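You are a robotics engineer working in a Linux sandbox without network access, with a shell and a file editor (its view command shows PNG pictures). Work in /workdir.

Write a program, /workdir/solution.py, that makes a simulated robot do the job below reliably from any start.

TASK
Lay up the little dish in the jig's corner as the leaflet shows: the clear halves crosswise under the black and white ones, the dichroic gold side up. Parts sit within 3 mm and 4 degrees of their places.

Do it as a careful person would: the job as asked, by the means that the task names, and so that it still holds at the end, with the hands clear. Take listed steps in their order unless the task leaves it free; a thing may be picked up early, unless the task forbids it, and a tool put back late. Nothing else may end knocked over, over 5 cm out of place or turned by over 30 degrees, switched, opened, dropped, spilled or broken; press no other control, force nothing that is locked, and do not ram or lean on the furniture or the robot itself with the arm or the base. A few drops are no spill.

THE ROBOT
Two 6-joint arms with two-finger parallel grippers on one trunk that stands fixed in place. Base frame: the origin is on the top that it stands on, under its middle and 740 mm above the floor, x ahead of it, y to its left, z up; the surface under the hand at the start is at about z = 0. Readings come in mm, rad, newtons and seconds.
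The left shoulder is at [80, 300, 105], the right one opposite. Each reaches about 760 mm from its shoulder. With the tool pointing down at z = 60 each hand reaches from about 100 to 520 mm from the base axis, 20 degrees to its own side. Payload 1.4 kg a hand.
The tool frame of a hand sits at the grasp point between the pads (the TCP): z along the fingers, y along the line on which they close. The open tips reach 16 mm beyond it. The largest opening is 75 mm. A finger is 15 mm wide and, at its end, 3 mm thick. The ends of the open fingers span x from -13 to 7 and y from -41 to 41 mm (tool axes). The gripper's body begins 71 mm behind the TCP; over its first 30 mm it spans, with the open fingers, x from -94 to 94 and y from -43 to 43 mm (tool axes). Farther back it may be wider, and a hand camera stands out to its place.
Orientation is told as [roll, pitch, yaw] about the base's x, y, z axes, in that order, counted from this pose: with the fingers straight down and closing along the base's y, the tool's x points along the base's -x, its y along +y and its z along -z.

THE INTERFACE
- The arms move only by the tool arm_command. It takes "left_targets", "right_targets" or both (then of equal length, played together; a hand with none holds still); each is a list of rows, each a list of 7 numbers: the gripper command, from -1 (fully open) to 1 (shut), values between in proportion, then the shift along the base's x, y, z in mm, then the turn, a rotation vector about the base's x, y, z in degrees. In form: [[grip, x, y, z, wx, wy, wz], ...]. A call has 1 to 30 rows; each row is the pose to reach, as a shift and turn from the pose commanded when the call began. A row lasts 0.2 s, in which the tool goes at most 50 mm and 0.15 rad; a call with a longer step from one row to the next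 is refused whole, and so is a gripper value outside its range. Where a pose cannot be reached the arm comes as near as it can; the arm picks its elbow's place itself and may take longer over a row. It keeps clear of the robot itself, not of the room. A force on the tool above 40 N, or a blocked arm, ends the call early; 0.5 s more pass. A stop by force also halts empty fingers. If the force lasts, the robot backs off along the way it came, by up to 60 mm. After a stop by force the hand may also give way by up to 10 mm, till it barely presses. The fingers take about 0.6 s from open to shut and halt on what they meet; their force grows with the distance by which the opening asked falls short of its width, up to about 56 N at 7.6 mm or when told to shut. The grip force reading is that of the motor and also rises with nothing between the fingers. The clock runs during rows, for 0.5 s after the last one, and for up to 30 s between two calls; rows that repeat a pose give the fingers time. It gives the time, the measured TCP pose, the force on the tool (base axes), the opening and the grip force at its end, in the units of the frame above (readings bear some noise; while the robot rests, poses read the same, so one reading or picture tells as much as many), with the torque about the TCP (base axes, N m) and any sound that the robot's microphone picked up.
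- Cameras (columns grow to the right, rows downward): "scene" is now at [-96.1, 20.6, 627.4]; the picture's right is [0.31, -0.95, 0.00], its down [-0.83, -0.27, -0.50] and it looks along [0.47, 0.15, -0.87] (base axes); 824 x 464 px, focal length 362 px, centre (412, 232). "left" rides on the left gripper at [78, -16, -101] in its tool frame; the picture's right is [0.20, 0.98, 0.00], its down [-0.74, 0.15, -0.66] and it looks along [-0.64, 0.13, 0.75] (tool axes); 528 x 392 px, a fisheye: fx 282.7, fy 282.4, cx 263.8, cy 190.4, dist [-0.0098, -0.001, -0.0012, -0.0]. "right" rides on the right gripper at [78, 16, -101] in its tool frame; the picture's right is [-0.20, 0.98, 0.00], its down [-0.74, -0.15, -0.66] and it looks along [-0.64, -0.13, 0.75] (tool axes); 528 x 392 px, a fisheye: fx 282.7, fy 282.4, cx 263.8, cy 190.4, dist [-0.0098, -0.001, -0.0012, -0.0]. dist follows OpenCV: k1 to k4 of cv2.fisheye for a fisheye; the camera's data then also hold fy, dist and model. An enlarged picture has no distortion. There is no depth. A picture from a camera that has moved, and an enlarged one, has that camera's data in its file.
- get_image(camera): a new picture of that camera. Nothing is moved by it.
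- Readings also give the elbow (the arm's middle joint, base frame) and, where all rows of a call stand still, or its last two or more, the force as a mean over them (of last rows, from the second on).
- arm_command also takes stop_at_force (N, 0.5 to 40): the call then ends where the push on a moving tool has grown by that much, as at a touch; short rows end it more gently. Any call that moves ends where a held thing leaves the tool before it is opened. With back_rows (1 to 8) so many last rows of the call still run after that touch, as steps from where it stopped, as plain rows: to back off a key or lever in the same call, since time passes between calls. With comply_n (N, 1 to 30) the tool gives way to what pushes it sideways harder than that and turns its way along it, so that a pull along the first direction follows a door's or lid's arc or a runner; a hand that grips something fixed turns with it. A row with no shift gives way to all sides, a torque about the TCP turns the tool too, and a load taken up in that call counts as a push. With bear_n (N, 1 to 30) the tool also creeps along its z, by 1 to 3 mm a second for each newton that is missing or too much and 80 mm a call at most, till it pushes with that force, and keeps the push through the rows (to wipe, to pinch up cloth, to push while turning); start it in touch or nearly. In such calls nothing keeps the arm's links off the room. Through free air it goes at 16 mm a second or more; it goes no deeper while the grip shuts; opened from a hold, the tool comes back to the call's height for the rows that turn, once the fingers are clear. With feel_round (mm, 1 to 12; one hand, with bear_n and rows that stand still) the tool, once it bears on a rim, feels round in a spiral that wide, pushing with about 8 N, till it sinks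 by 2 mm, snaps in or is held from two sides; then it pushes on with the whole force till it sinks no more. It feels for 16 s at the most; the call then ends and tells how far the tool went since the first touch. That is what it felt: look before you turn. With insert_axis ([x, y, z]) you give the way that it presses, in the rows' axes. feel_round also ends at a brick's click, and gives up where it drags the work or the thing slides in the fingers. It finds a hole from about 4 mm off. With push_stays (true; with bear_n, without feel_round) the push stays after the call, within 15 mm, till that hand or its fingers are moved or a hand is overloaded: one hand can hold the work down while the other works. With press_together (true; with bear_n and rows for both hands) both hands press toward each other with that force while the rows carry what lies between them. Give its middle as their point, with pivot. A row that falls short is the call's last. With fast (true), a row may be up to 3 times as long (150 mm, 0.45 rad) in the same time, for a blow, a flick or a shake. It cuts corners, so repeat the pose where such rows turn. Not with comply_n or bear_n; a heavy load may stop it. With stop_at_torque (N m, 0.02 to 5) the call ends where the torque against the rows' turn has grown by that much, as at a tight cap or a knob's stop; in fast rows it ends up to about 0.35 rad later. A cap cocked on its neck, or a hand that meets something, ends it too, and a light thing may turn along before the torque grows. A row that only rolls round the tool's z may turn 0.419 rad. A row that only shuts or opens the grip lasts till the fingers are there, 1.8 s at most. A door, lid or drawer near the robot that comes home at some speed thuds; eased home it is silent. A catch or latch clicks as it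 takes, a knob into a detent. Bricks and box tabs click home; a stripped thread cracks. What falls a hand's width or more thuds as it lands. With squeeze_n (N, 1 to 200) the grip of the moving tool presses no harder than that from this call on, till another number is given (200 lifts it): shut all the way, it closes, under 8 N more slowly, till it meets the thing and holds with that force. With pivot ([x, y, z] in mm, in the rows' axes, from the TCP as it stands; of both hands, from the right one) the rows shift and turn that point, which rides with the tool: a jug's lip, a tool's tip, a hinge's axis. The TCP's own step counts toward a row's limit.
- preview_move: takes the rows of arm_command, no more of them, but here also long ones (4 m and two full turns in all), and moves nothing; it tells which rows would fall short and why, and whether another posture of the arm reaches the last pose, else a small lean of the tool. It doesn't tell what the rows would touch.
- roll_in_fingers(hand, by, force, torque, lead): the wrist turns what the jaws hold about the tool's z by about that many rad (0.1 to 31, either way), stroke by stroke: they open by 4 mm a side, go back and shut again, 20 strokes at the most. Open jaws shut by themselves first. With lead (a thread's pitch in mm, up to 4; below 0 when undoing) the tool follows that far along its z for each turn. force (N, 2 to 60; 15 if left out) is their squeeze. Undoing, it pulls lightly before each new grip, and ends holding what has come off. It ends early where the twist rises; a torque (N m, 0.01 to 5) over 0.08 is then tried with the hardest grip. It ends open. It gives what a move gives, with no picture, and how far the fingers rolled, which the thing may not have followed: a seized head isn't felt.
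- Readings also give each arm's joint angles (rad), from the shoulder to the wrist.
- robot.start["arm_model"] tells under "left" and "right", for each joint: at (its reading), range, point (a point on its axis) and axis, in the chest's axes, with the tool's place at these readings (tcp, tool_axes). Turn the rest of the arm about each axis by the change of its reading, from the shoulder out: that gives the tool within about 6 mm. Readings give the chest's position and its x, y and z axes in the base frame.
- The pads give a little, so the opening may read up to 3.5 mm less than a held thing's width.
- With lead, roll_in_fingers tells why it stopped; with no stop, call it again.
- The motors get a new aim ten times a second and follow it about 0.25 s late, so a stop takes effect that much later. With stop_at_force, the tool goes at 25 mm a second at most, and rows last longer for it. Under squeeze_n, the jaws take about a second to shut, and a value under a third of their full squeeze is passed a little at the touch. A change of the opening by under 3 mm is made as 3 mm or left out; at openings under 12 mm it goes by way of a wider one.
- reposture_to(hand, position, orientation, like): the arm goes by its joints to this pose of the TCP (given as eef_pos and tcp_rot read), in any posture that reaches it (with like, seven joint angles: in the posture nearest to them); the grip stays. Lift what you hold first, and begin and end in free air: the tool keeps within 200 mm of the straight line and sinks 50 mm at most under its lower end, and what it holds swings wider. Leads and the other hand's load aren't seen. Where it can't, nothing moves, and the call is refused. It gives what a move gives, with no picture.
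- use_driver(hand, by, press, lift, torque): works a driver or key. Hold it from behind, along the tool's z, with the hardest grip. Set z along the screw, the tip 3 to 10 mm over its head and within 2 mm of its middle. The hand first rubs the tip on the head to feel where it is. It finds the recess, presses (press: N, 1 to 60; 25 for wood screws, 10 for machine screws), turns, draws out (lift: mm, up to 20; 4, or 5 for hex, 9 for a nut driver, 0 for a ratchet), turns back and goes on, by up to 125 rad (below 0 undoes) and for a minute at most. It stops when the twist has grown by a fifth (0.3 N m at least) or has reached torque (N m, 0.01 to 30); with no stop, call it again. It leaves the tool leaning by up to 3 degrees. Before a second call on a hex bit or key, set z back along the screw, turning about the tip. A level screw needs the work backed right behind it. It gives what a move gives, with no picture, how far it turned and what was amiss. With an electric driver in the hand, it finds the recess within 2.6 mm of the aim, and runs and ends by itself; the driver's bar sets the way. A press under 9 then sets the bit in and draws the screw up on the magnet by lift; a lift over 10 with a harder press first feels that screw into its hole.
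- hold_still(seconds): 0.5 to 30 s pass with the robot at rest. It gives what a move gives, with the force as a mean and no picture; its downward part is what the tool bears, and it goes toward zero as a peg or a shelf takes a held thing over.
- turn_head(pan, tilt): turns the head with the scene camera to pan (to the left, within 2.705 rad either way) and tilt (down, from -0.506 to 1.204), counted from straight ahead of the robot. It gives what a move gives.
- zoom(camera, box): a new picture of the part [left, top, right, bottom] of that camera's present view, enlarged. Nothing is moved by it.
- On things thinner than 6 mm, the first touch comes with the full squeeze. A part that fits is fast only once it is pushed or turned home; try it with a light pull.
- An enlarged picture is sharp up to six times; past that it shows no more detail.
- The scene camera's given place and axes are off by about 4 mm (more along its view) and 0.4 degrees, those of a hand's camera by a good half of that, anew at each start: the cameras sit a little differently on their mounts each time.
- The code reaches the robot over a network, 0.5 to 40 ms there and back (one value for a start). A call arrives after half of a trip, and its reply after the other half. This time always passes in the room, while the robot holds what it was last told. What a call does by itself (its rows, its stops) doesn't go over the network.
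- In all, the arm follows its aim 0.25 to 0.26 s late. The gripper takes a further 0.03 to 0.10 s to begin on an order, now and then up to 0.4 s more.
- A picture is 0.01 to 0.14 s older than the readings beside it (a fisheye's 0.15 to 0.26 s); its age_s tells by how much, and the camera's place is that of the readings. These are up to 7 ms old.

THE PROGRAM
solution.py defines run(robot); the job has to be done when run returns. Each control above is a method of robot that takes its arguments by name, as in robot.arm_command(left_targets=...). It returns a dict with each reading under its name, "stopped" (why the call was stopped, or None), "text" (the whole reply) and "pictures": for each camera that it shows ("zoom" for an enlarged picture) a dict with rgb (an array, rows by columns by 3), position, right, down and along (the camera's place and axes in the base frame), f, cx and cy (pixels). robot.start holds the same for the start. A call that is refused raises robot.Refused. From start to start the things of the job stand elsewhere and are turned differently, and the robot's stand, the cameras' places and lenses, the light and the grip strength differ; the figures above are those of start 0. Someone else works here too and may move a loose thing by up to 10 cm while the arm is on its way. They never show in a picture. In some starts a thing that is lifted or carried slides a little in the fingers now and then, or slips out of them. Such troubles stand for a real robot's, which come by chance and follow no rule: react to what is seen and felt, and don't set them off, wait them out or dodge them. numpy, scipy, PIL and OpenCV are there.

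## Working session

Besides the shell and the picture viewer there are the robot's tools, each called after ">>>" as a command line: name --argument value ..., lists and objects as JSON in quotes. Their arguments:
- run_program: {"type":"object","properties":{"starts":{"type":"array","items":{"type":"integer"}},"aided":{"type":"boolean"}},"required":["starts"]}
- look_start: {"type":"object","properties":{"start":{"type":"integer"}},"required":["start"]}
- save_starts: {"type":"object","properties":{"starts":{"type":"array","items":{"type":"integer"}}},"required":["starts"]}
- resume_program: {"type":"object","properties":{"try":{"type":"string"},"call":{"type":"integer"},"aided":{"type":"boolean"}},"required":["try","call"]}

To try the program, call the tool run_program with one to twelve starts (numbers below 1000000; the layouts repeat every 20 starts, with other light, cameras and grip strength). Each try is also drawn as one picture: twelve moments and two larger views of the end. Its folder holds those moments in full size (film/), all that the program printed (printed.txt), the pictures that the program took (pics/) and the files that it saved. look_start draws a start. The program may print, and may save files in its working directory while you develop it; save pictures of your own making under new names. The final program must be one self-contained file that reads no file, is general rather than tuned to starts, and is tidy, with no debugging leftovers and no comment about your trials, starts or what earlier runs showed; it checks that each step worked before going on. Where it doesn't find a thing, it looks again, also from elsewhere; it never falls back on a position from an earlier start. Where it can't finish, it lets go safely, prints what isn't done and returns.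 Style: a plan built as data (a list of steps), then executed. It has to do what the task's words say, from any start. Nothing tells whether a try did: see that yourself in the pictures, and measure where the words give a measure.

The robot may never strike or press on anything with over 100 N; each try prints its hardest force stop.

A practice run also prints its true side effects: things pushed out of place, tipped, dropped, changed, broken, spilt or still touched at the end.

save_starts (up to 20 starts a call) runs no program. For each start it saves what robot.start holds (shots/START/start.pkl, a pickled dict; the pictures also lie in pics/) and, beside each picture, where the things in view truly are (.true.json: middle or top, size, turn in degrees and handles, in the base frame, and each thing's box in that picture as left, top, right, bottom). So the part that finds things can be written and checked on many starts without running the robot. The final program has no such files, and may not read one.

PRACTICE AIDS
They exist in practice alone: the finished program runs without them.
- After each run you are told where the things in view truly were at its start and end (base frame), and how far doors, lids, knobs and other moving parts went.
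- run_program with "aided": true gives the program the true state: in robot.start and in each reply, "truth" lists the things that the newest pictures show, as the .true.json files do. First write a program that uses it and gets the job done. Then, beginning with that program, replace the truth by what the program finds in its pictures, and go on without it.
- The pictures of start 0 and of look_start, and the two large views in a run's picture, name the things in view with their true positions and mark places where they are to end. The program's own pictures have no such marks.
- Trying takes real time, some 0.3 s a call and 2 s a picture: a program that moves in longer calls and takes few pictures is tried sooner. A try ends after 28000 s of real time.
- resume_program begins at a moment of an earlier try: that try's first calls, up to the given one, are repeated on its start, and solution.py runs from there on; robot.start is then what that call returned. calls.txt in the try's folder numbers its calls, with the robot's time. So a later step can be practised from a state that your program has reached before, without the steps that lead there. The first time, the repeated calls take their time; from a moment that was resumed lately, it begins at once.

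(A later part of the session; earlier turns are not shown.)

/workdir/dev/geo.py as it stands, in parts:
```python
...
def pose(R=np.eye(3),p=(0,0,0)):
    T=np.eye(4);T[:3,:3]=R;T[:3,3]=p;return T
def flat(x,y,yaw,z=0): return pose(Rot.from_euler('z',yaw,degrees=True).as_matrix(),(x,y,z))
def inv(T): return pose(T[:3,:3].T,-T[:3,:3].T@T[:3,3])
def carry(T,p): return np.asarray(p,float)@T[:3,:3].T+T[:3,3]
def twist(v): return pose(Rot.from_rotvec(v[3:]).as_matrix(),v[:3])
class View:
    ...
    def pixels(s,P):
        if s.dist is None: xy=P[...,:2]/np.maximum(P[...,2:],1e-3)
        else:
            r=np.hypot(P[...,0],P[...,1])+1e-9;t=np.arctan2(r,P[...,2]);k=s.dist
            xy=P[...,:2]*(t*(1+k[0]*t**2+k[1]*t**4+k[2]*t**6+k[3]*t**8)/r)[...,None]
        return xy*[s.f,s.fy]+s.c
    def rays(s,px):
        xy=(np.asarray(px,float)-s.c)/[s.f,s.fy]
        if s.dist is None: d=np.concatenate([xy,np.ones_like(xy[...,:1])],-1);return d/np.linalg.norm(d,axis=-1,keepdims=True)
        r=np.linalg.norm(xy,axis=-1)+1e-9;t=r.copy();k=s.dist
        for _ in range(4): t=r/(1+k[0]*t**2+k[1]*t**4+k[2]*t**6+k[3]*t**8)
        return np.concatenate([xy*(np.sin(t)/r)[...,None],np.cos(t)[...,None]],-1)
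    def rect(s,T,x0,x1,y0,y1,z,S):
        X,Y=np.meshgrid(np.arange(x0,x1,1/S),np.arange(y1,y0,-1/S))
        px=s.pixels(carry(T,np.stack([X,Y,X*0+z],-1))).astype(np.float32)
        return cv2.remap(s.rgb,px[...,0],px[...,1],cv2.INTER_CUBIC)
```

View /workdir/dev/a.png

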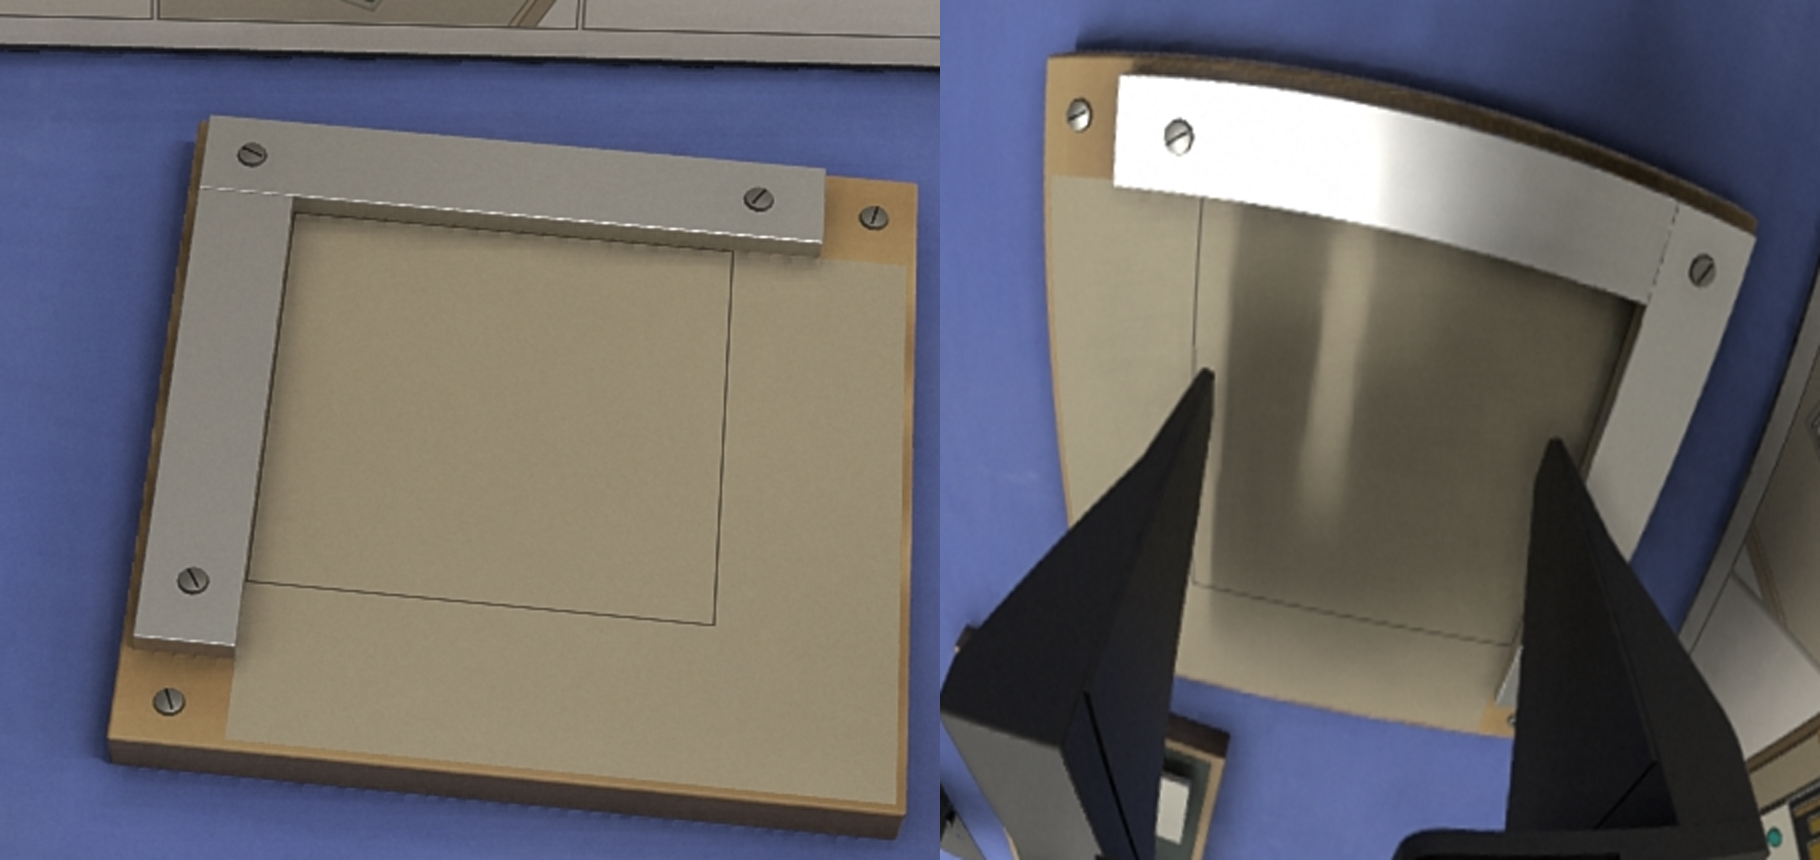

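```bash
cd /workdir; cat > dev/t2.py <<'E'
import sys;sys.path.insert(0,'dev')
from geo import *
import pickle
from scipy.optimize import least_squares
L=dict(pickle.load(open('runs/005_start15/log.pkl','rb')))
V=lambda t:View(list(L[t]['pics'].values())[0])
v=V('s_jig')
def pts(x):
    b0,b1,h,fh,fw,fl,ln,pp,s1,s2,s3,s4=x[3:15]
    return [((b1,b0,h),(917,184)),((b1,-b1,h),(906,815)),((-b0,-b1,h),(108,738)),((-b0,-b1,0),(108,760)),((b1,-b1,0),(902,838)),
    ((-fw,fw,h+fh),(210,116)),((fl,fw,h+fh),(826,169)),((fl,0,h+fh),(823,243)),((0,0,h+fh),(294,197)),((0,-fl,h+fh),(235,646)),((-fw,-fl,h+fh),(134,636)),((fl,0,h),(820,256)),((0,-fl,h),(236,658)),
    ((ln,0,h),(734,252)),((ln,-ln,h),(714,625)),((0,-ln,h),(247,581)),((0,-pp,h),(227,738)),((pp,-pp,h),(896,803)),((pp,0,h),(907,265)),
    ((-s1,s1,h+fh+1),(252,154)),((s2,s1,h+fh+1),(759,199)),((-s1,-s2,h+fh+1),(193,580)),((s3,s4,h+1),(874,217)),((-s4,-s3,h+1),(169,701))]
def res(x):
    P=pts(x);T=inv(v.pose)@flat(x[0],x[1],x[2],x[15])
    r=v.pixels(carry(T,[p for p,_ in P]))-((np.array([q for _,q in P])+.5)/2-.5+[170,20])
    return np.r_[r.ravel(),x[15]*.3]
s=least_squares(res,[390,60,-90,25,142,12,6,22,120,100,140,11,105,132,13,0])
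print(s.x.round(2),np.abs(s.fun).max())
for t,c in (('s_off',(218,-256,-99)),('s_sheet',(258,259,-117))):
    v=V(t);im=v.rect(inv(v.pose)@flat(*c),-150,150,-75,75,19,5)[...,::-1]
    for k in range(-150,150,10): cv2.line(im,((k+150)*5,0),((k+150)*5,10),(0,0,255)) if 0 else None
    cv2.imwrite(f'dev/{t}.png',im*1.5)
cv2.imwrite('dev/a.png',np.vstack([cv2.imread('dev/s_off.png'),cv2.imread('dev/s_sheet.png')]))
E
python3 dev/t2.py
```

```text
[ 3.9012e+02  4.8290e+01 -9.0080e+01  2.4520e+01  1.4264e+02  9.3200e+00
  5.0800e+00  2.1710e+01  1.2032e+02  1.0079e+02  1.4007e+02  1.0750e+01
  1.0546e+02  1.3256e+02  1.2630e+01 -4.0000e-02] 1.3710523227696285[ WARN:0@0.437] global loadsave.cpp:1063 imwrite_ Unsupported depth image for selected encoder is fallbacked to CV_8U.
```

View /workdir/dev/a.png

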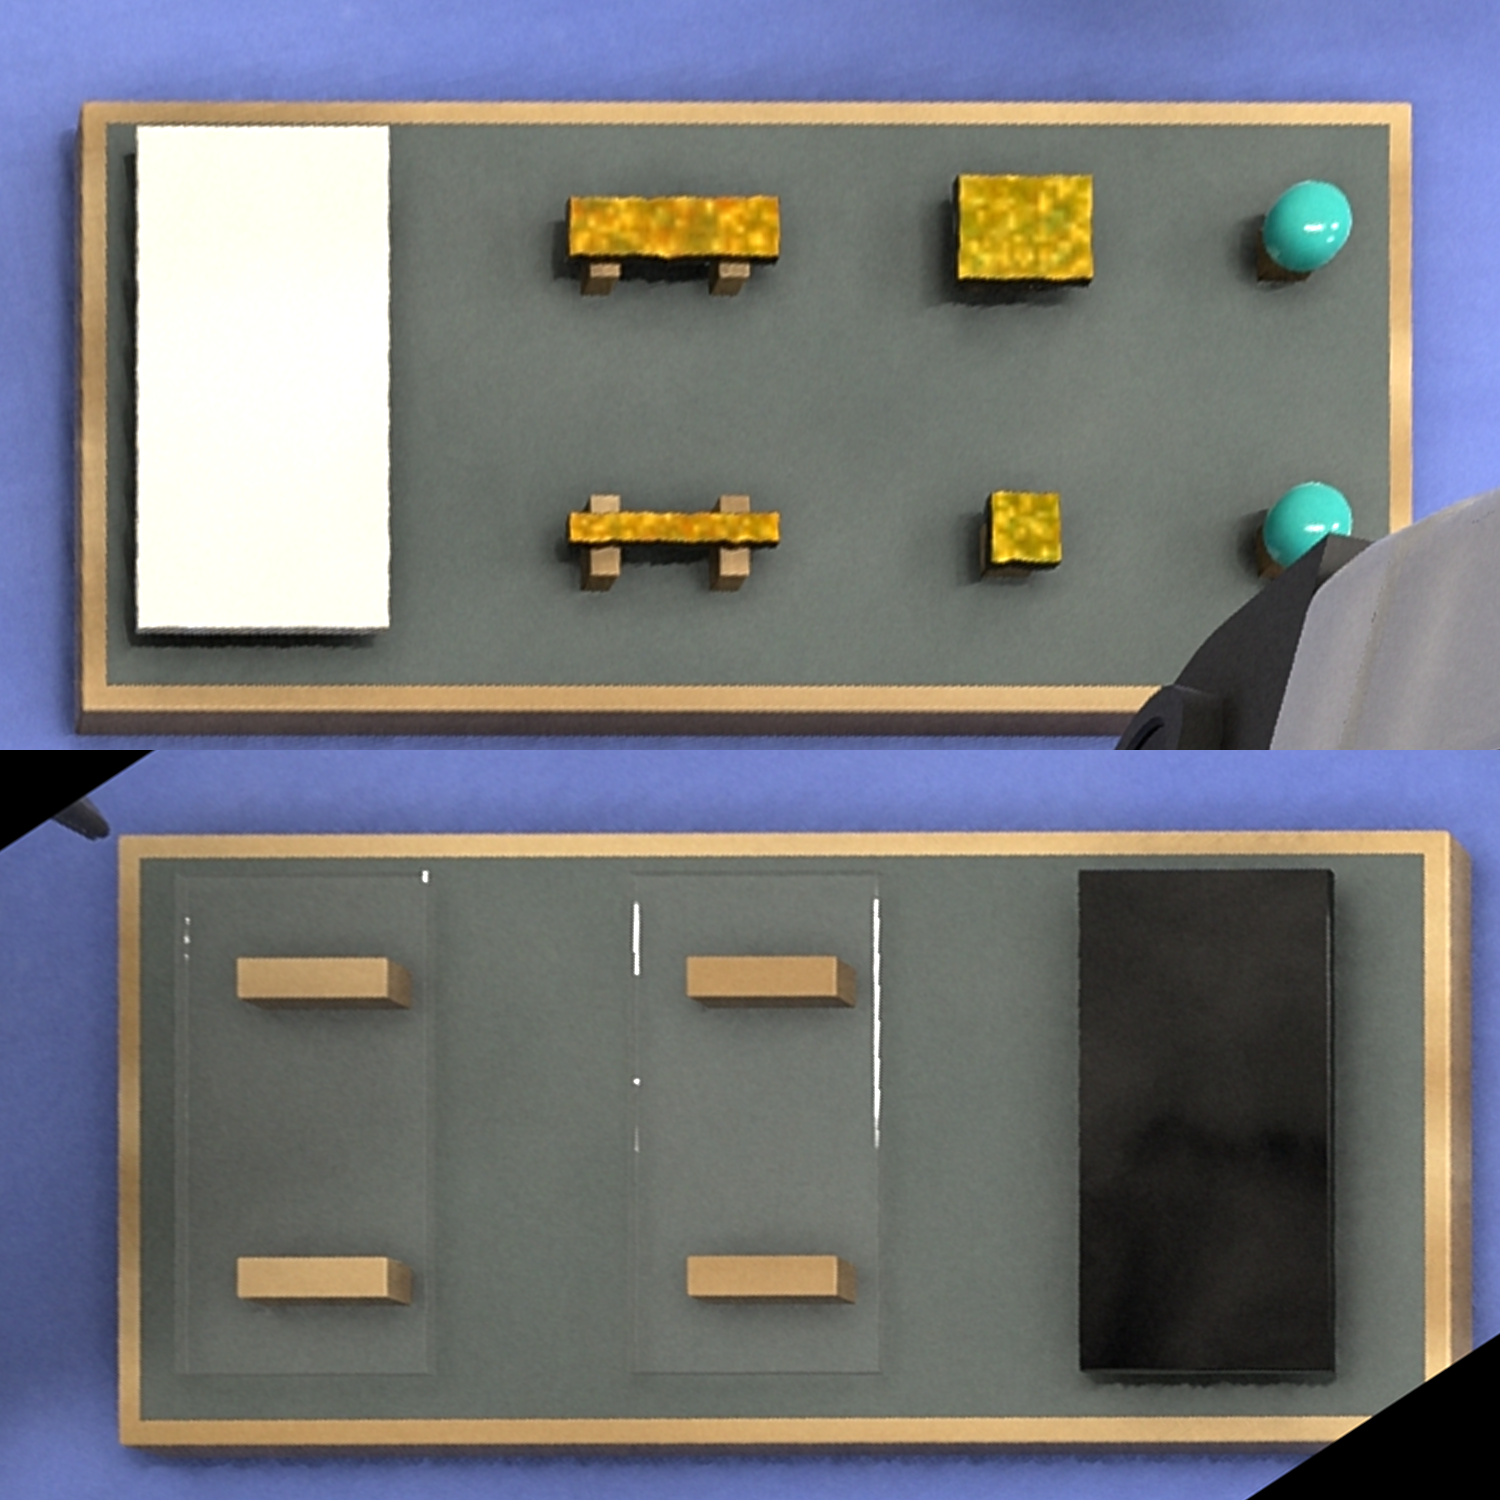

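```bash
cd /workdir; cat > dev/trk.py <<'E'
from geo import *
from scipy.optimize import least_squares
TABLE,WOOD,PAPER,METAL,MAT,OTHER=range(6)
WARM=np.array([-70,75,45,0,0,np.nan])
def cast(boxes,o,d):
    lo=np.array([b[0] for b in boxes],float);hi=np.array([b[1] for b in boxes],float);m=np.array([b[2] for b in boxes])
    d=np.where(np.abs(d)<1e-9,1e-9,d)
    a=(lo[None]-o)/d[:,None];b=(hi[None]-o)/d[:,None]
    t0=np.minimum(a,b).max(-1);t1=np.maximum(a,b).min(-1)
    t=np.where((t0<=t1)&(t0>0),t0,np.inf);k=t.argmin(1);t=t.min(1)
    return np.where(np.isfinite(t),m[k],TABLE),t
def segments(boxes):
    out=[]
    for lo,hi,m in boxes:
        c=[(lo[0],lo[1]),(hi[0],lo[1]),(hi[0],hi[1]),(lo[0],hi[1])]
        for z in (hi[2],lo[2]):
            out+=[((*c[i],z),(*c[(i+1)%4],z)) for i in range(4)]
    return np.array(out,float)
def samples(boxes,view,T,free,spacing=4):
    seg=segments(boxes);idx=[];ts=[]
    for i,(a,b) in enumerate(seg):
        lo,hi,m=boxes[i//8]
        if m==OTHER or (i%8>=4 and hi[2]-lo[2]<1): continue
        n=max(1,int(np.linalg.norm(b-a)/spacing));idx+=[i]*n;ts+=list((np.arange(n)+.5)/n)
    idx=np.array(idx);ts=np.array(ts)
    P=seg[idx,0]+ts[:,None]*(seg[idx,1]-seg[idx,0]);tan=seg[idx,1]-seg[idx,0];tan/=np.linalg.norm(tan,axis=1)[:,None]
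    px=view.pixels(carry(T,P));t=view.pixels(carry(T,P+tan*.5))-px;t/=np.linalg.norm(t,axis=1)[:,None]+1e-9
    n=t[:,::-1]*[1,-1];To=inv(T);o=To[:3,3]
    ms=[cast(boxes,o,view.rays(px+k*n)@To[:3,:3].T)[0] for k in (-2.5,-.2,.2,2.5)]
    D=np.linalg.norm(P-o,axis=1);hit=cast(boxes,o,(P-o)/D[:,None])[1]
    step=WARM[ms[2]]-WARM[ms[1]]
    h,w=view.rgb.shape[:2]
    ok=(hit>D-.3)&(np.abs(step)>25)&(px>4).all(1)&(px<[w-5,h-5]).all(1)&(carry(T,P)[:,2]>10)
    ok&=(np.abs(WARM[ms[0]]-WARM[ms[1]])<=.3*np.abs(step))&(np.abs(WARM[ms[3]]-WARM[ms[2]])<=.3*np.abs(step))
    if free is not None: ok&=free[np.clip(px[:,1],0,h-1).astype(int),np.clip(px[:,0],0,w-1).astype(int)]
    return idx[ok],ts[ok],P[ok],px[ok],n[ok]*np.sign(step[ok])[:,None],np.abs(step[ok])
def search(img,px,n,step,r):
    s=np.arange(-r-1,r+1.01,.5);t=n[:,::-1]*[1,-1]
    prof=0
    for k in (-1.5,0,1.5):
        q=px[:,None]+k*t[:,None]+s[None,:,None]*n[:,None]
        prof=prof+map_coordinates(img,[q[...,1],q[...,0]],order=1,mode='nearest')/3
    g=prof[:,4:]-prof[:,:-4];s=s[2:-2]
    k=(g*np.exp(-.5*(s/r)**2)).argmax(1);k=np.clip(k,1,len(s)-2);i=np.arange(len(k))
    a,b,c=g[i,k-1],g[i,k],g[i,k+1]
    off=s[k]+.5*np.clip(.5*(a-c)/np.minimum(a-2*b+c,-1e-6),-1,1)
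    ok=(b>.12*step)&(b>=a)&(b>=c)
    return px+off[:,None]*n,ok
def track(boxes,view,T,free,radii=(30,20,12,6,3,3)):
    img=cv2.GaussianBlur(view.rgb[...,0]-view.rgb[...,2],(0,0),.7)
    T0=T
    for r in radii:
        idx,ts,P,px,n,step=samples(boxes,view,T,free)
        q,ok=search(img,px,n,step,r)
        idx,ts,P,q,n=idx[ok],ts[ok],P[ok],q[ok],n[ok]
        def res(v):
            Tn=twist(v*[1,1,1,.01,.01,.01])@T;D=Tn@inv(T0)
            return np.r_[((view.pixels(carry(Tn,P))-q)*n).sum(1),D[:3,3]/20*r/6,Rot.from_matrix(D[:3,:3]).as_rotvec()/.07*r/6]
        s=least_squares(res,np.zeros(6),loss='cauchy',f_scale=r/6,max_nfev=12)
        T=twist(s.x*[1,1,1,.01,.01,.01])@T
    return T,(idx,ts,q,n),s.fun[:-6]
def jig(x):
    b0,b1,h,fh,fw,fl,pp=x
    return [((-b0,-b1,0),(b1,b0,h),WOOD),((0,-pp,h),(pp,0,h+.2),PAPER),((-fw,0,h),(fl,fw,h+fh),METAL),((-fw,-fl,h),(0,0,h+fh),METAL)]
def rest(x,kind):
    a,b,h,ma,mb,mh,rl,rw=x
    B=[((-a,-b,0),(a,b,h),WOOD),((-ma,-mb,h),(ma,mb,h+mh),MAT)]
    if kind=='sheet':
        B+=[((cx-rl,cy-rw,h),(cx+rl,cy+rw,19),WOOD) for cx in (-90,0) for cy in (-30,30)]
        B+=[((65,-50,19),(115,50,22),OTHER)]
    else: B+=[((-125,-50,19),(-75,50,22),OTHER)]+[((cx-20,cy-12,10),(cx+20,cy+12,24),OTHER) for cx in (-18,52) for cy in (-30,30)]+[((100,cy-8,10),(116,cy+8,28),OTHER) for cy in (-30,30)]
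    return B
E
cat > dev/t3.py <<'E'
import sys;sys.path.insert(0,'dev')
from trk import *
import pickle,time
np.set_printoptions(suppress=True,precision=2,linewidth=150)
L=dict(pickle.load(open('runs/005_start15/log.pkl','rb')))
V=lambda t:View(list(L[t]['pics'].values())[0])
def free(t,v):
    if t[0:2]=='s_': return None
    m=np.zeros(v.rgb.shape[:2],np.uint8)
    poly=np.array([[180,141],[186,146],[156,335],[260,335],[272,318],[318,318],[332,170],[342,166],[422,270],[440,330],[400,391],[100,391],[58,270]])
    if t[:3]=='off': poly=poly*[-1,1]+[528,-5]
    cv2.fillPoly(m,[poly],1);m|=(v.rgb.max(2)<8);return cv2.dilate(m,np.ones((13,13)))==0
def go(tags,mk,x0,W,sig):
    Ts={t:inv(V(t).pose)@W(t) for t in tags};x=np.array(x0,float)
    for it in range(3):
        obs={}
        for t in tags:
            v=V(t);Ts[t],o,r=track(mk(x,t),v,Ts[t],free(t,v),**({'radii':(3,3)} if it else {}));obs[t]=(v,)+o
        def res(y):
            out=[(y[:len(x)]-x0)/sig]
            for k,t in enumerate(tags):
                v,idx,ts,q,n=obs[t];seg=segments(mk(y[:len(x)],t));P=seg[idx,0]+ts[:,None]*(seg[idx,1]-seg[idx,0])
                out.append(((v.pixels(carry(twist(y[len(x)+6*k:][:6]*[1,1,1,.01,.01,.01])@Ts[t],P))-q)*n).sum(1)/.3)
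            return np.concatenate(out)
        s=least_squares(res,np.r_[x,np.zeros(6*len(tags))],loss='soft_l1',max_nfev=10);x=s.x[:len(x)]
        for k,t in enumerate(tags): Ts[t]=twist(s.x[len(x)+6*k:][:6]*[1,1,1,.01,.01,.01])@Ts[t]
        print(x,np.median(np.abs(s.fun))*.3)
    ims=[]
    for t in tags:
        v,idx,ts,q,n=obs[t];E=v.pose@Ts[t]
        print(t,len(q),E[:3,3],Rot.from_matrix(E[:3,:3]).as_euler('xyz',degrees=True))
        im=v.rgb[...,::-1].astype(np.uint8).copy()
        for p in q: cv2.circle(im,tuple(int(round(a)) for a in p),1,(0,0,255),-1)
        ims.append(cv2.resize(im,(528,392)))
    return ims,Ts
a,TJ=go([f'jig{k}' for k in range(9)]+['s_jig'],lambda x,t:jig(x),[25,143,10,5.5,22,120,140],lambda t:flat(390,48,-90),np.array([.2,.2,2,2,1,1,.02]))
b,TR=go([f'sheet{k}' for k in range(6)]+[f'off{k}' for k in range(9)]+['s_sheet','s_off'],lambda x,t:rest(x,'sheet' if 'sheet' in t else 'off'),[135,62,10,130,57,.3,15,4],lambda t:flat(258,259,-117) if 'sheet' in t else flat(218,-256,-99),np.array([.01,.01,2,1,1,.5,1,1]))
ims=a[:6]+b[1:3]+b[4:5]+b[7:10]
cv2.imwrite('dev/a.png',np.vstack([np.hstack(ims[i:i+3]) for i in (0,3,6,9)]))
pickle.dump({**TJ,**TR},open('dev/T5.pkl','wb'))
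E
time python3 dev/t3.py
```

```text
[ 24.77 142.66  11.45   5.41  21.99 120.76 140.  ] 0.11229225422891795
[ 24.72 142.57  11.67   5.45  21.96 120.78 140.  ] 0.12002352905102881
[ 24.71 142.56  11.67   5.49  21.95 120.77 140.  ] 0.10144254062139708
jig0 129 [367.05  46.63  36.1 ] [  3.06  -3.16 -89.29]
jig1 67 [387.61  58.28   8.1 ] [  3.59  -3.49 -89.65]
jig2 109 [384.75  57.61   4.19] [  0.5  -5.7 -89. ]
jig3 86 [385.62  58.87   2.93] [ -2.52  -4.   -89.41]
jig4 176 [383.44  32.23   7.9 ] [  1.86  -3.87 -89.23]
jig5 156 [384.24  36.19  11.  ] [  1.7   -3.58 -89.41]
jig6 92 [363.29  48.44  29.05] [  3.05  -3.35 -88.95]
jig7 131 [391.76  36.68  12.66] [  3.38  -2.97 -89.12]
jig8 119 [394.2   36.97  13.64] [  2.65  -4.32 -88.69]
s_jig 244 [389.71  48.5   -2.25] [ -0.51   0.08 -90.06]
[135.01  61.73  11.3  130.2   57.01   0.14  14.95   3.77] 0.08310930272347412
[135.01  61.7   11.53 130.22  57.04   0.06  14.89   3.74] 0.07540556795419377
[135.01  61.73  11.45 130.21  57.05   0.09  14.85   3.7 ] 0.07840473696682577
sheet0 360 [263.18 253.47   6.06] [   3.43    0.73 -115.77]
sheet1 300 [260.92 253.58   5.74] [   3.66    0.82 -115.73]
sheet2 261 [261.38 260.67   2.18] [   2.9    2.  -115.7]
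sheet3 251 [256.46 245.74   5.17] [   4.11   -0.92 -115.98]
sheet4 215 [259.37 253.13   8.38] [   3.26   -0.   -116.04]
sheet5 226 [264.48 260.04   7.13] [   3.11    2.11 -115.77]
off0 250 [ 219.52 -255.16   -0.4 ] [  0.56   0.88 -96.32]
off1 234 [ 222.06 -252.7    -4.05] [  1.63   1.52 -96.33]
off2 205 [ 217.98 -256.33    0.04] [  0.64   0.86 -96.63]
off3 162 [ 220.17 -254.28    0.62] [  1.1    0.72 -96.36]
off4 163 [ 218.87 -257.61    4.29] [ -3.11   1.16 -96.4 ]
off5 200 [ 218.2  -254.22    1.17] [  1.33   0.33 -96.58]
off6 155 [ 214.3  -259.82   -0.04] [  0.57   0.05 -96.73]
off7 160 [ 216.23 -254.98    0.67] [  1.03   0.8  -96.55]
off8 160 [ 214.13 -254.24    2.11] [  1.22   0.23 -96.62]
s_sheet 332 [257.56 257.54  -0.5 ] [  -0.21   -0.09 -116.84]
s_off 228 [ 222.13 -261.15   -7.53] [  -3.37   -1.51 -100.03]
real	0m10.010s
user	0m13.013s
sys	0m0.156s
```

View /workdir/dev/a.png

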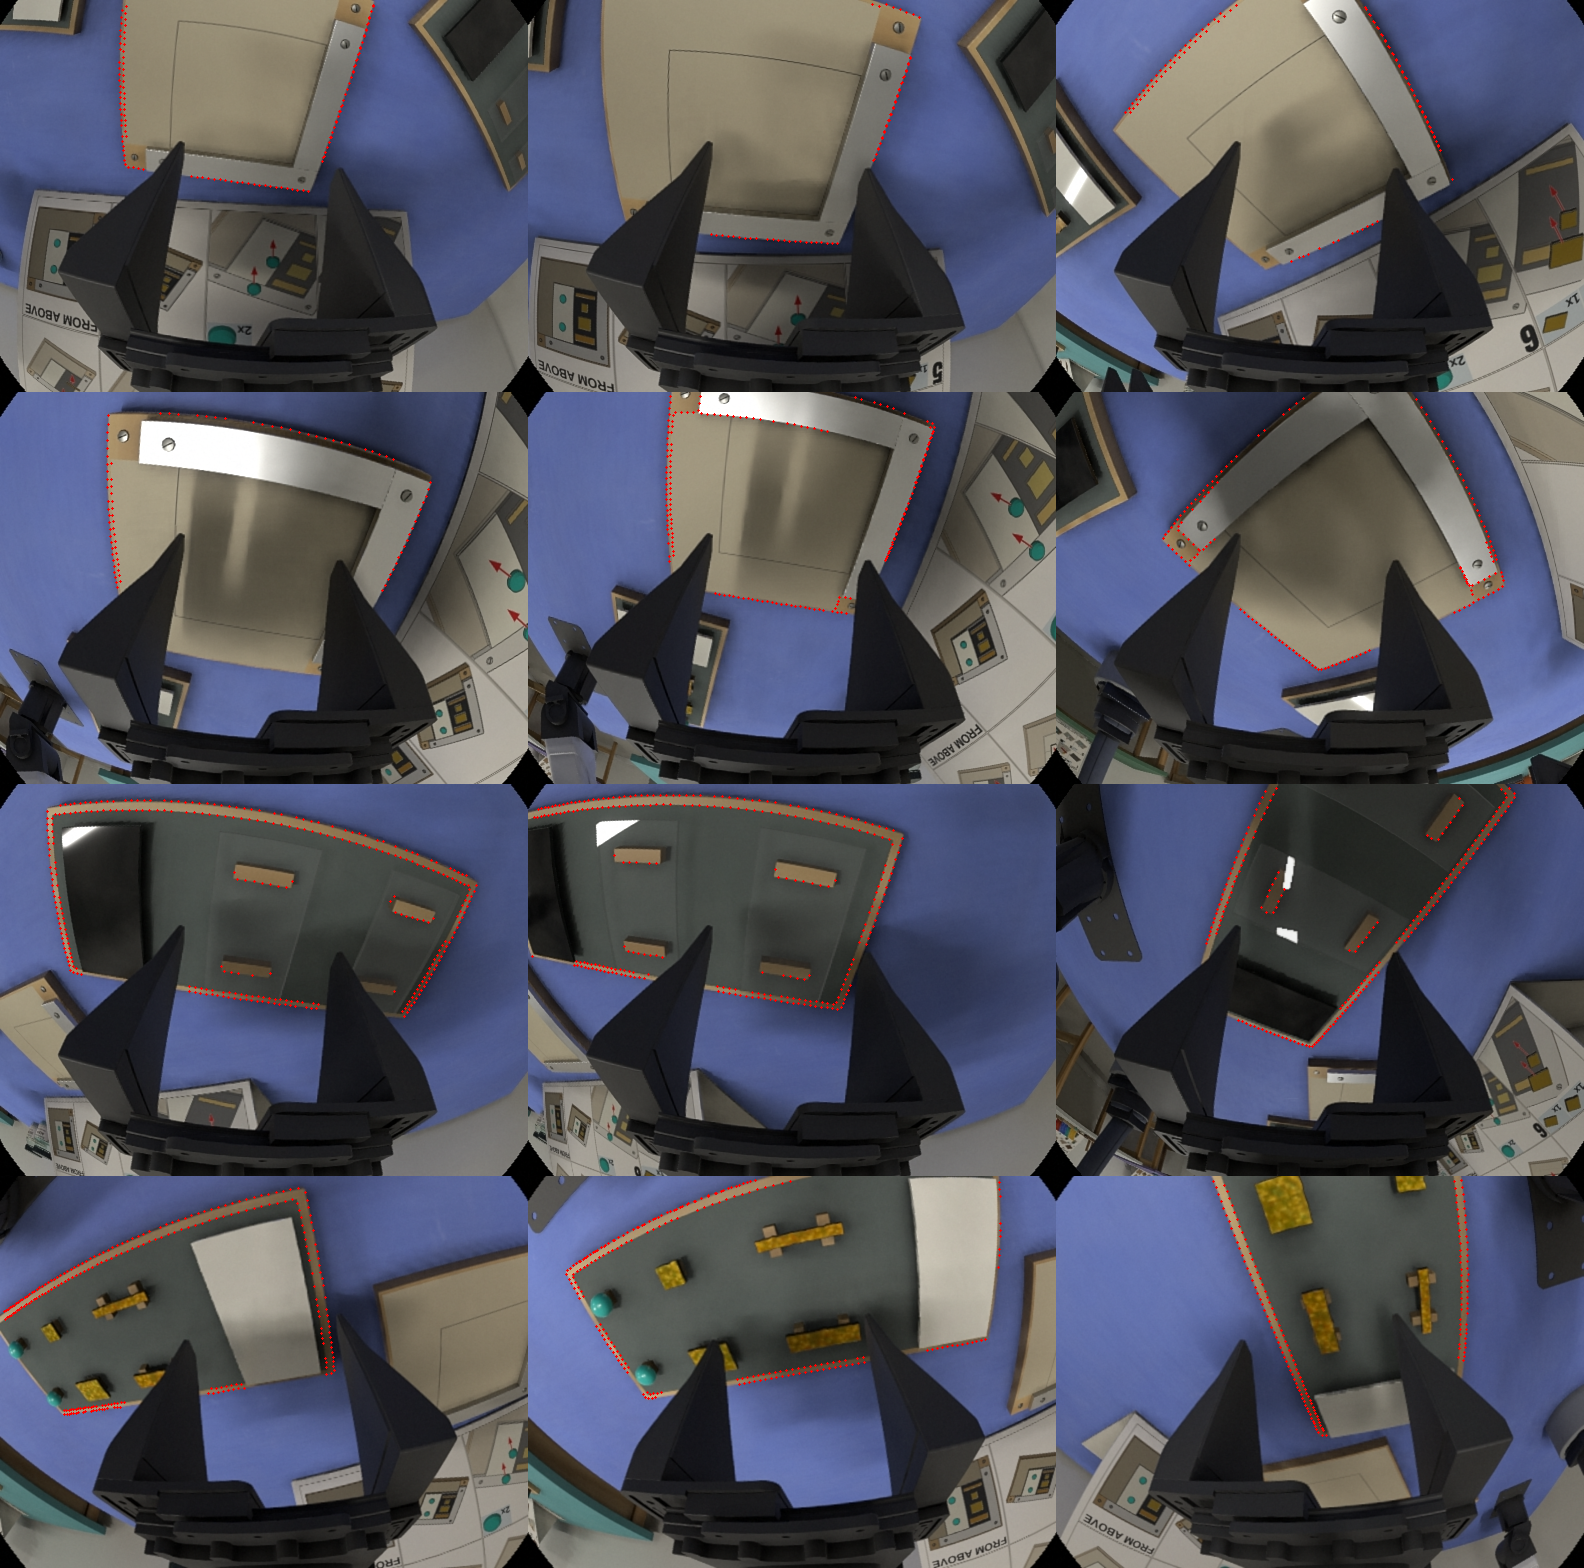

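```bash
cd /workdir; python3 - <<'E'
s=open('dev/trk.py').read()
s=s.replace("def samples(boxes,view,T,free,spacing=4):","def samples(boxes,view,T,free,spacing=4,outline=False):")
s=s.replace("    if free is not None: ok&=","    if outline: ok&=(ms[1]==TABLE)|(ms[2]==TABLE)\n    if free is not None: ok&=")
s=s.replace("""    T0=T
    for r in radii:
        idx,ts,P,px,n,step=samples(boxes,view,T,free)
        q,ok=search(img,px,n,step,r)
""","""    T0=T
    c=cv2.GaussianBlur(view.rgb,(0,0),1)
    off=-150*np.clip(((c[...,2]-(c[...,0]+c[...,1])/2)/(c.sum(2)+30)-.04)/.08,0,1)
    for r in radii:
        idx,ts,P,px,n,step=samples(boxes,view,T,free,outline=r>5)
        q,ok=search(off if r>5 else img,px,n,step*(2 if r>5 else 1),r)
""").replace("radii=(30,20,12,6,3,3)","radii=(40,30,20,12,6,4,3,3)")
open('dev/trk.py','w').write(s)
E
sed -i 's/^ims=a.*/ims=a[:9]/; s/for i in (0,3,6,9)/for i in (0,3,6)/' dev/t3.py; python3 dev/t3.py | head -16
```

```text
[ 24.69 142.85  10.52   5.62  21.86 120.61 140.01] 0.12565223303938444
[ 24.6  142.82  10.88   5.61  21.78 120.72 140.  ] 0.11076670283336698
[ 24.54 142.81  10.96   5.59  21.75 120.75 140.  ] 0.11069595883176836
jig0 144 [390.36  33.41  10.35] [  2.79  -3.36 -89.46]
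jig1 131 [388.12  33.85  10.03] [  3.08  -3.24 -89.27]
jig2 169 [385.15  33.28   9.64] [  2.42  -3.36 -89.24]
jig3 151 [382.82  33.61   9.96] [  2.37  -3.93 -89.3 ]
jig4 180 [383.49  32.49   8.75] [  1.94  -3.81 -89.15]
jig5 150 [384.35  36.38  11.93] [  1.78  -3.49 -89.41]
jig6 129 [388.42  35.34  10.48] [  3.05  -3.36 -89.  ]
jig7 130 [391.81  36.84  13.42] [  3.5   -2.99 -89.17]
jig8 129 [393.73  37.22  14.18] [  3.45  -2.81 -89.18]
s_jig 226 [388.95  48.62  -0.48] [ -0.53   0.13 -90.02]
[135.01  61.78  11.52 130.13  57.01   0.29  15.     3.89] 0.08140724592070617
[135.    61.73  11.71 130.23  57.06   0.13  15.01   3.84] 0.06969734743644097
[135.    61.73  11.73 130.22  57.07   0.12  14.99   3.81] 0.07093298336445968
```

View /workdir/dev/a.png

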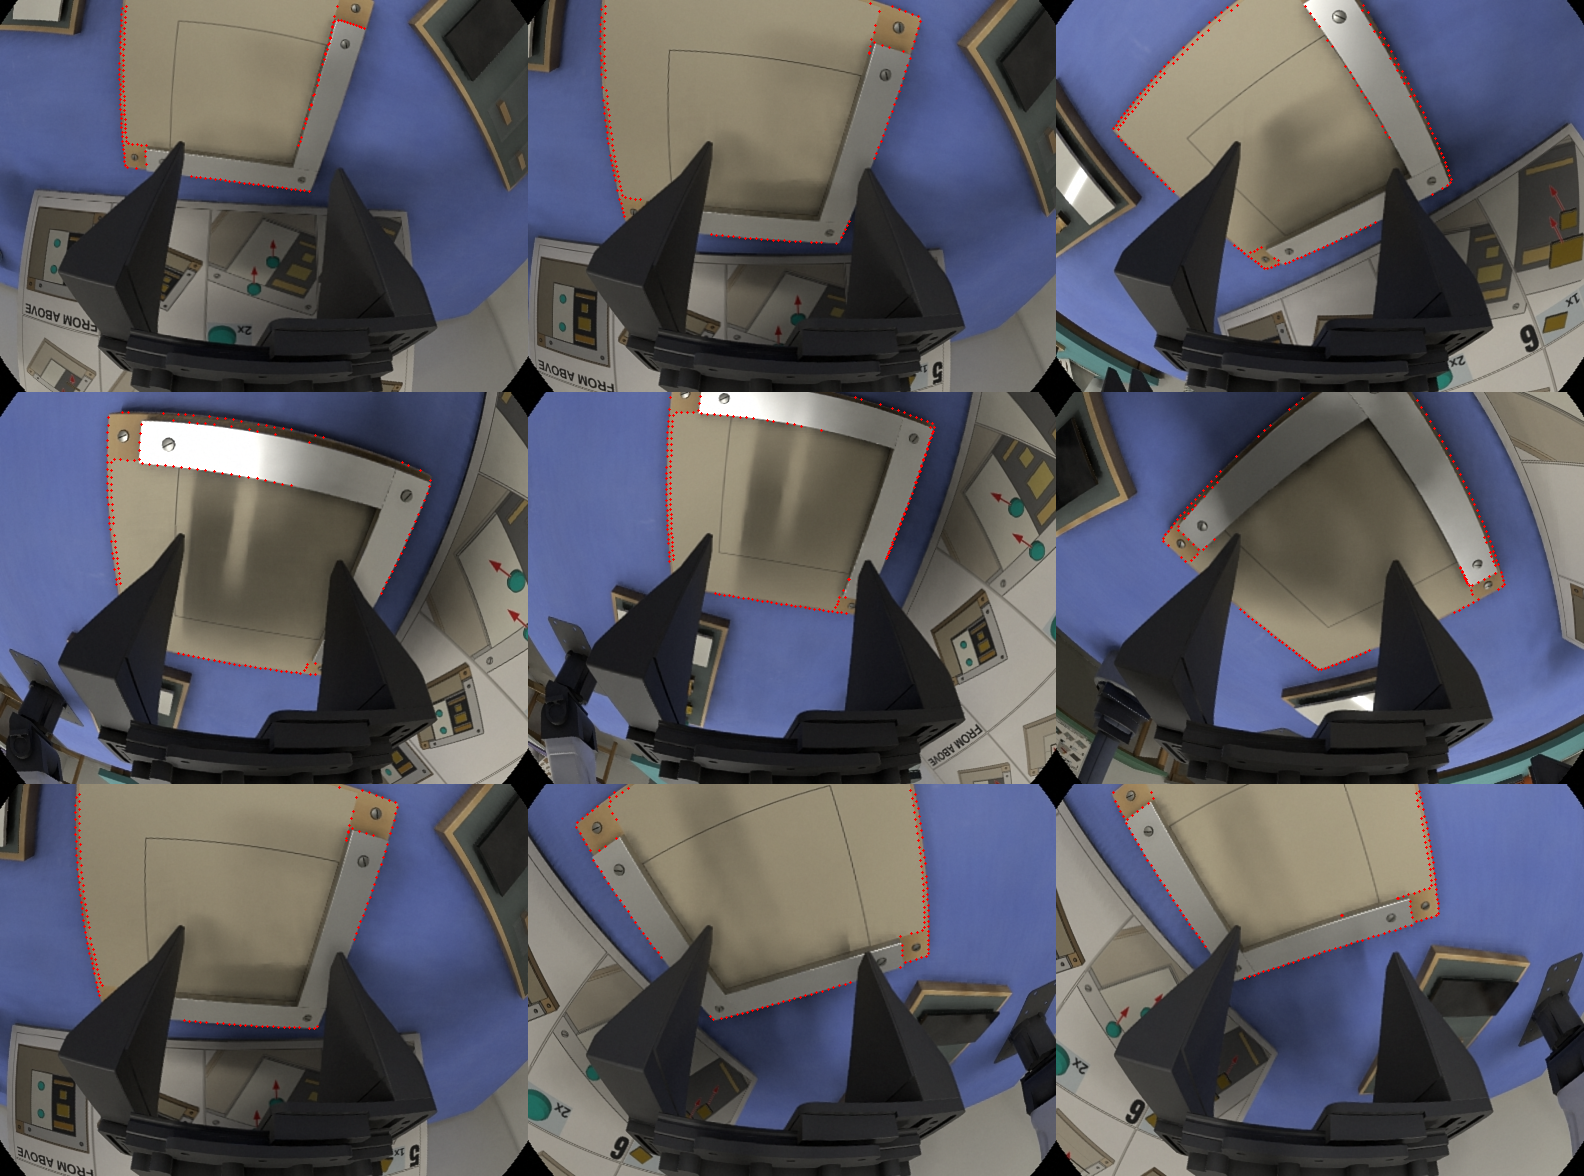

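```bash
cd /workdir; cat > dev/t4.py <<'E'
import sys;sys.path.insert(0,'dev')
from trk import *
import pickle
np.set_printoptions(suppress=True,precision=2,linewidth=150)
L=dict(pickle.load(open('runs/005_start15/log.pkl','rb')));Ts=pickle.load(open('dev/T5.pkl','rb'))
V=lambda t:View(list(L[t]['pics'].values())[0])
R0=np.diag([-1.,1,-1])
def tcp(r,s): return pose(Rot.from_euler('xyz',r[s+'_tcp_rot']).as_matrix()@R0,r[s+'_eef_pos'])
M=L['start']['arm_model']
J=[0,1,3,4,5,6]
def fk(s,q):
    m=M[s];T=pose(p=L['start']['chest position']);ax=[];pt=[]
    for j in J:
        a=np.array(m['axis'][j]);a/=np.linalg.norm(a);p=np.array(m['point'][j]);ax.append(T[:3,:3]@a);pt.append(carry(T,p))
        R=Rot.from_rotvec(a*(q[j]-m['at'][j])).as_matrix();T=T@pose(R,p-R@p)
    return T@pose(np.array(m['tool_axes']).T,m['tcp']),np.array(ax),np.array(pt)
for s,tags in (('left',[f'jig{k}' for k in range(9)]+[f'sheet{k}' for k in range(6)]),('right',[f'off{k}' for k in range(9)])):
    for t in tags[:3]:
        F=fk(s,L[t][s+'_joint angles'])[0];T=tcp(L[t],s);m=inv(T)@V(t).pose
        print(t,F[:3,3]-T[:3,3],Rot.from_matrix(F[:3,:3]@T[:3,:3].T).as_rotvec(degrees=True),'mount',m[:3,3],Rot.from_matrix(m[:3,:3]).as_rotvec(degrees=True))
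    mount=m
    def res(x,show=False):
        out=[]
        W=dict(j=flat(389+x[0],48.6+x[1],-90+x[2]),s=flat(258+x[3],259+x[4],-117+x[5]),o=flat(218+x[3],-256+x[4],-99+x[5]))
        for t in tags:
            F,ax,pt=fk(s,L[t][s+'_joint angles']);T=V(t).pose@inv(mount)
            com=[(pt[1]+pt[2])/2,(pt[2]+pt[3])/2,pt[3],pt[4],carry(T,[0,0,-110])];ms=[1.2,1.,.4,.4,.9]
            tau=np.array([sum(np.cross(com[k]-pt[j],[0,0,-9.8*ms[k]])@ax[j] for k in range(max(0,j-1),5))/1000 for j in range(6)])
            dq=np.radians(x[6:12]+x[18:24]*tau);D=np.eye(4)
            for j in range(6):
                R=Rot.from_rotvec(ax[j]*dq[j]).as_matrix();D=D@pose(R,pt[j]-R@pt[j])
            pred=D@T;obs=W[t[0]]@inv(Ts[t])@inv(mount@twist(np.r_[x[12:15],np.radians(x[15:18])]))
            tip=[0,0,16];e=np.r_[carry(obs,tip)-carry(pred,tip),Rot.from_matrix(obs[:3,:3]@pred[:3,:3].T).as_rotvec(degrees=True)]
            if show: print(t,e,tau)
            out+=list(e/[1,1,1,.3,.3,.3])
        return np.r_[out,x[:6]/[3,3,.5,.5,.5,.4],x[6:12]/3,x[12:15]/2,x[15:18]/.25,x[18:24]/.3]
    r=least_squares(res,np.zeros(24));print(r.x.reshape(4,6));res(r.x,True)
E
python3 dev/t4.py; python3 -c "
import pickle,cv2,numpy as np
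L=dict(pickle.load(open('runs/004_start15/log.pkl','rb')))
g=lambda t:list(L[t]['pics'].values())[0]['rgb'][...,::-1]
f=lambda im,x,y,w:cv2.resize(cv2.convertScaleAbs(im[y-w:y+w,x-w:x+w],alpha=1.5),(480,480),interpolation=cv2.INTER_CUBIC)
cv2.imwrite('dev/a.png',np.hstack([f(g('b_img'),178,152,20),f(g('b_img'),340,178,20),f(g('d_img'),263,165,20)]))"
```

```text
jig0 [ 0.56 -0.01  0.38] [-0.05 -0.03  0.12] mount [  78.23  -15.98 -101.08] [-34.25 -27.82  74.63]
jig1 [ 0.28  0.13 -0.57] [-0.01  0.01  0.  ] mount [  78.41  -15.79 -100.67] [-34.3  -27.86  74.67]
jig2 [0.09 0.04 0.33] [ 0.02  0.03 -0.  ] mount [  78.38  -15.87 -100.95] [-34.27 -27.9   74.72]
[[-5.99 -2.9   0.35 -2.94  0.54  0.69]
 [-0.42  3.02 -3.18  2.76  0.01 -0.94]
 [ 1.31 -1.65  2.41  0.19  0.29  0.2 ]
 [-0.   -0.06  0.31  0.2  -0.1  -0.  ]]
jig0 [ 0.23 -2.01  1.25  0.68 -0.07  0.19] [ 0.   10.66  5.26 -0.1   0.27 -0.01]
jig1 [ 0.46  0.38  1.84  0.54  0.25 -0.01] [ 0.   10.64  5.27 -0.16  0.27  0.01]
jig2 [ 0.58  0.77  1.32  0.39  0.12 -0.01] [ 0.   10.83  5.21 -0.22  0.02 -0.  ]
jig3 [0.81 2.26 0.82 0.93 0.52 0.06] [ 0.   10.72  5.25 -0.17 -0.23 -0.  ]
jig4 [ 0.76  0.63  0.94  0.74  0.22 -0.09] [ 0.   11.08  5.23 -0.14 -0.23  0.  ]
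jig5 [-0.39  1.08 -0.22  0.54  0.05  0.19] [ 0.    9.88  5.5   0.11 -0.38 -0.  ]
jig6 [-0.18 -0.91  1.25  0.62  0.25 -0.28] [ 0.   10.64  5.28 -0.15  0.26  0.01]
jig7 [-0.64 -0.48  0.85  0.57  0.28 -0.12] [0.   9.63 5.61 0.23 0.38 0.  ]
jig8 [-0.97 -1.4   0.71  0.47  0.12 -0.11] [0.   9.14 5.64 0.22 0.38 0.  ]
sheet0 [ 1.03 -0.54 -1.76 -0.5  -0.41 -0.02] [ 0.    4.35  5.17 -0.25 -0.08 -0.  ]
sheet1 [ 1.11 -0.22 -1.34 -0.46 -0.17 -0.06] [ 0.    4.38  5.02 -0.2  -0.09  0.  ]
sheet2 [ 1.98 -5.25  0.61 -0.67 -0.37 -0.06] [ 0.    5.61  5.02 -0.18 -0.2   0.  ]
sheet3 [ 3.25  5.45 -1.93  0.07  0.15  0.09] [ 0.    4.34  4.96 -0.24  0.06 -0.  ]
sheet4 [ 1.48  0.73 -3.15 -0.41 -0.49  0.23] [ 0.    3.49  5.42  0.06 -0.37  0.  ]
sheet5 [ 2.92 -2.32 -2.3  -0.44 -0.71  0.  ] [ 0.    3.72  5.33 -0.03  0.33 -0.  ]
off0 [ 0.09 -0.04 -0.28] [ 0.06  0.04 -0.01] mount [  78.24   16.44 -100.57] [-29.49 -36.1   96.79]
off1 [ 0.64 -0.3  -0.05] [-0.02 -0.06 -0.12] mount [  78.2    16.54 -100.54] [-29.46 -36.14  96.84]
off2 [ 0.5  -0.22  0.34] [ 0.06 -0.1  -0.12] mount [  78.22   16.64 -100.86] [-29.47 -36.17  96.86]
[[ 0.    0.    0.   -0.78 -0.28  0.11]
 [-0.62  0.73 -2.76  0.66 -0.03  1.81]
 [ 2.53 -1.39  0.64 -0.31 -0.56 -0.56]
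 [ 0.    0.1   0.42  0.1  -0.1   0.  ]]
off0 [-1.65 -0.94  1.91  0.25 -0.36 -0.18] [ 0.    3.53  5.2  -0.23  0.08 -0.  ]
off1 [-0.62 -3.36  4.37  0.2   0.77 -0.16] [ 0.    4.83  5.09 -0.12  0.26 -0.  ]
off2 [-0.94 -0.43  1.26  0.23 -0.32  0.12] [ 0.    3.62  4.99 -0.22  0.13  0.  ]
off3 [ 1.08 -0.52  0.59  0.02  1.17 -0.15] [ 0.    3.83  5.16 -0.07 -0.31  0.  ]
off4 [-0.05  4.81 -5.62 -0.99 -2.89 -0.12] [ 0.    2.3   5.16 -0.12 -0.26  0.  ]
off5 [ 0.7  -1.11  0.35  0.07  0.64  0.09] [ 0.    2.79  5.28  0.01 -0.37 -0.  ]
off6 [ 0.35  2.24  1.32  0.58 -0.41  0.23] [ 0.    3.68  5.   -0.22 -0.1   0.  ]
off7 [ 2.53  0.18 -4.01 -0.08  1.99  0.05] [ 0.    2.94  5.52  0.24  0.38 -0.  ]
off8 [ 1.72  0.22 -0.81 -0.39 -0.58  0.13] [ 0.    1.06  5.5   0.11  0.39 -0.  ]
```

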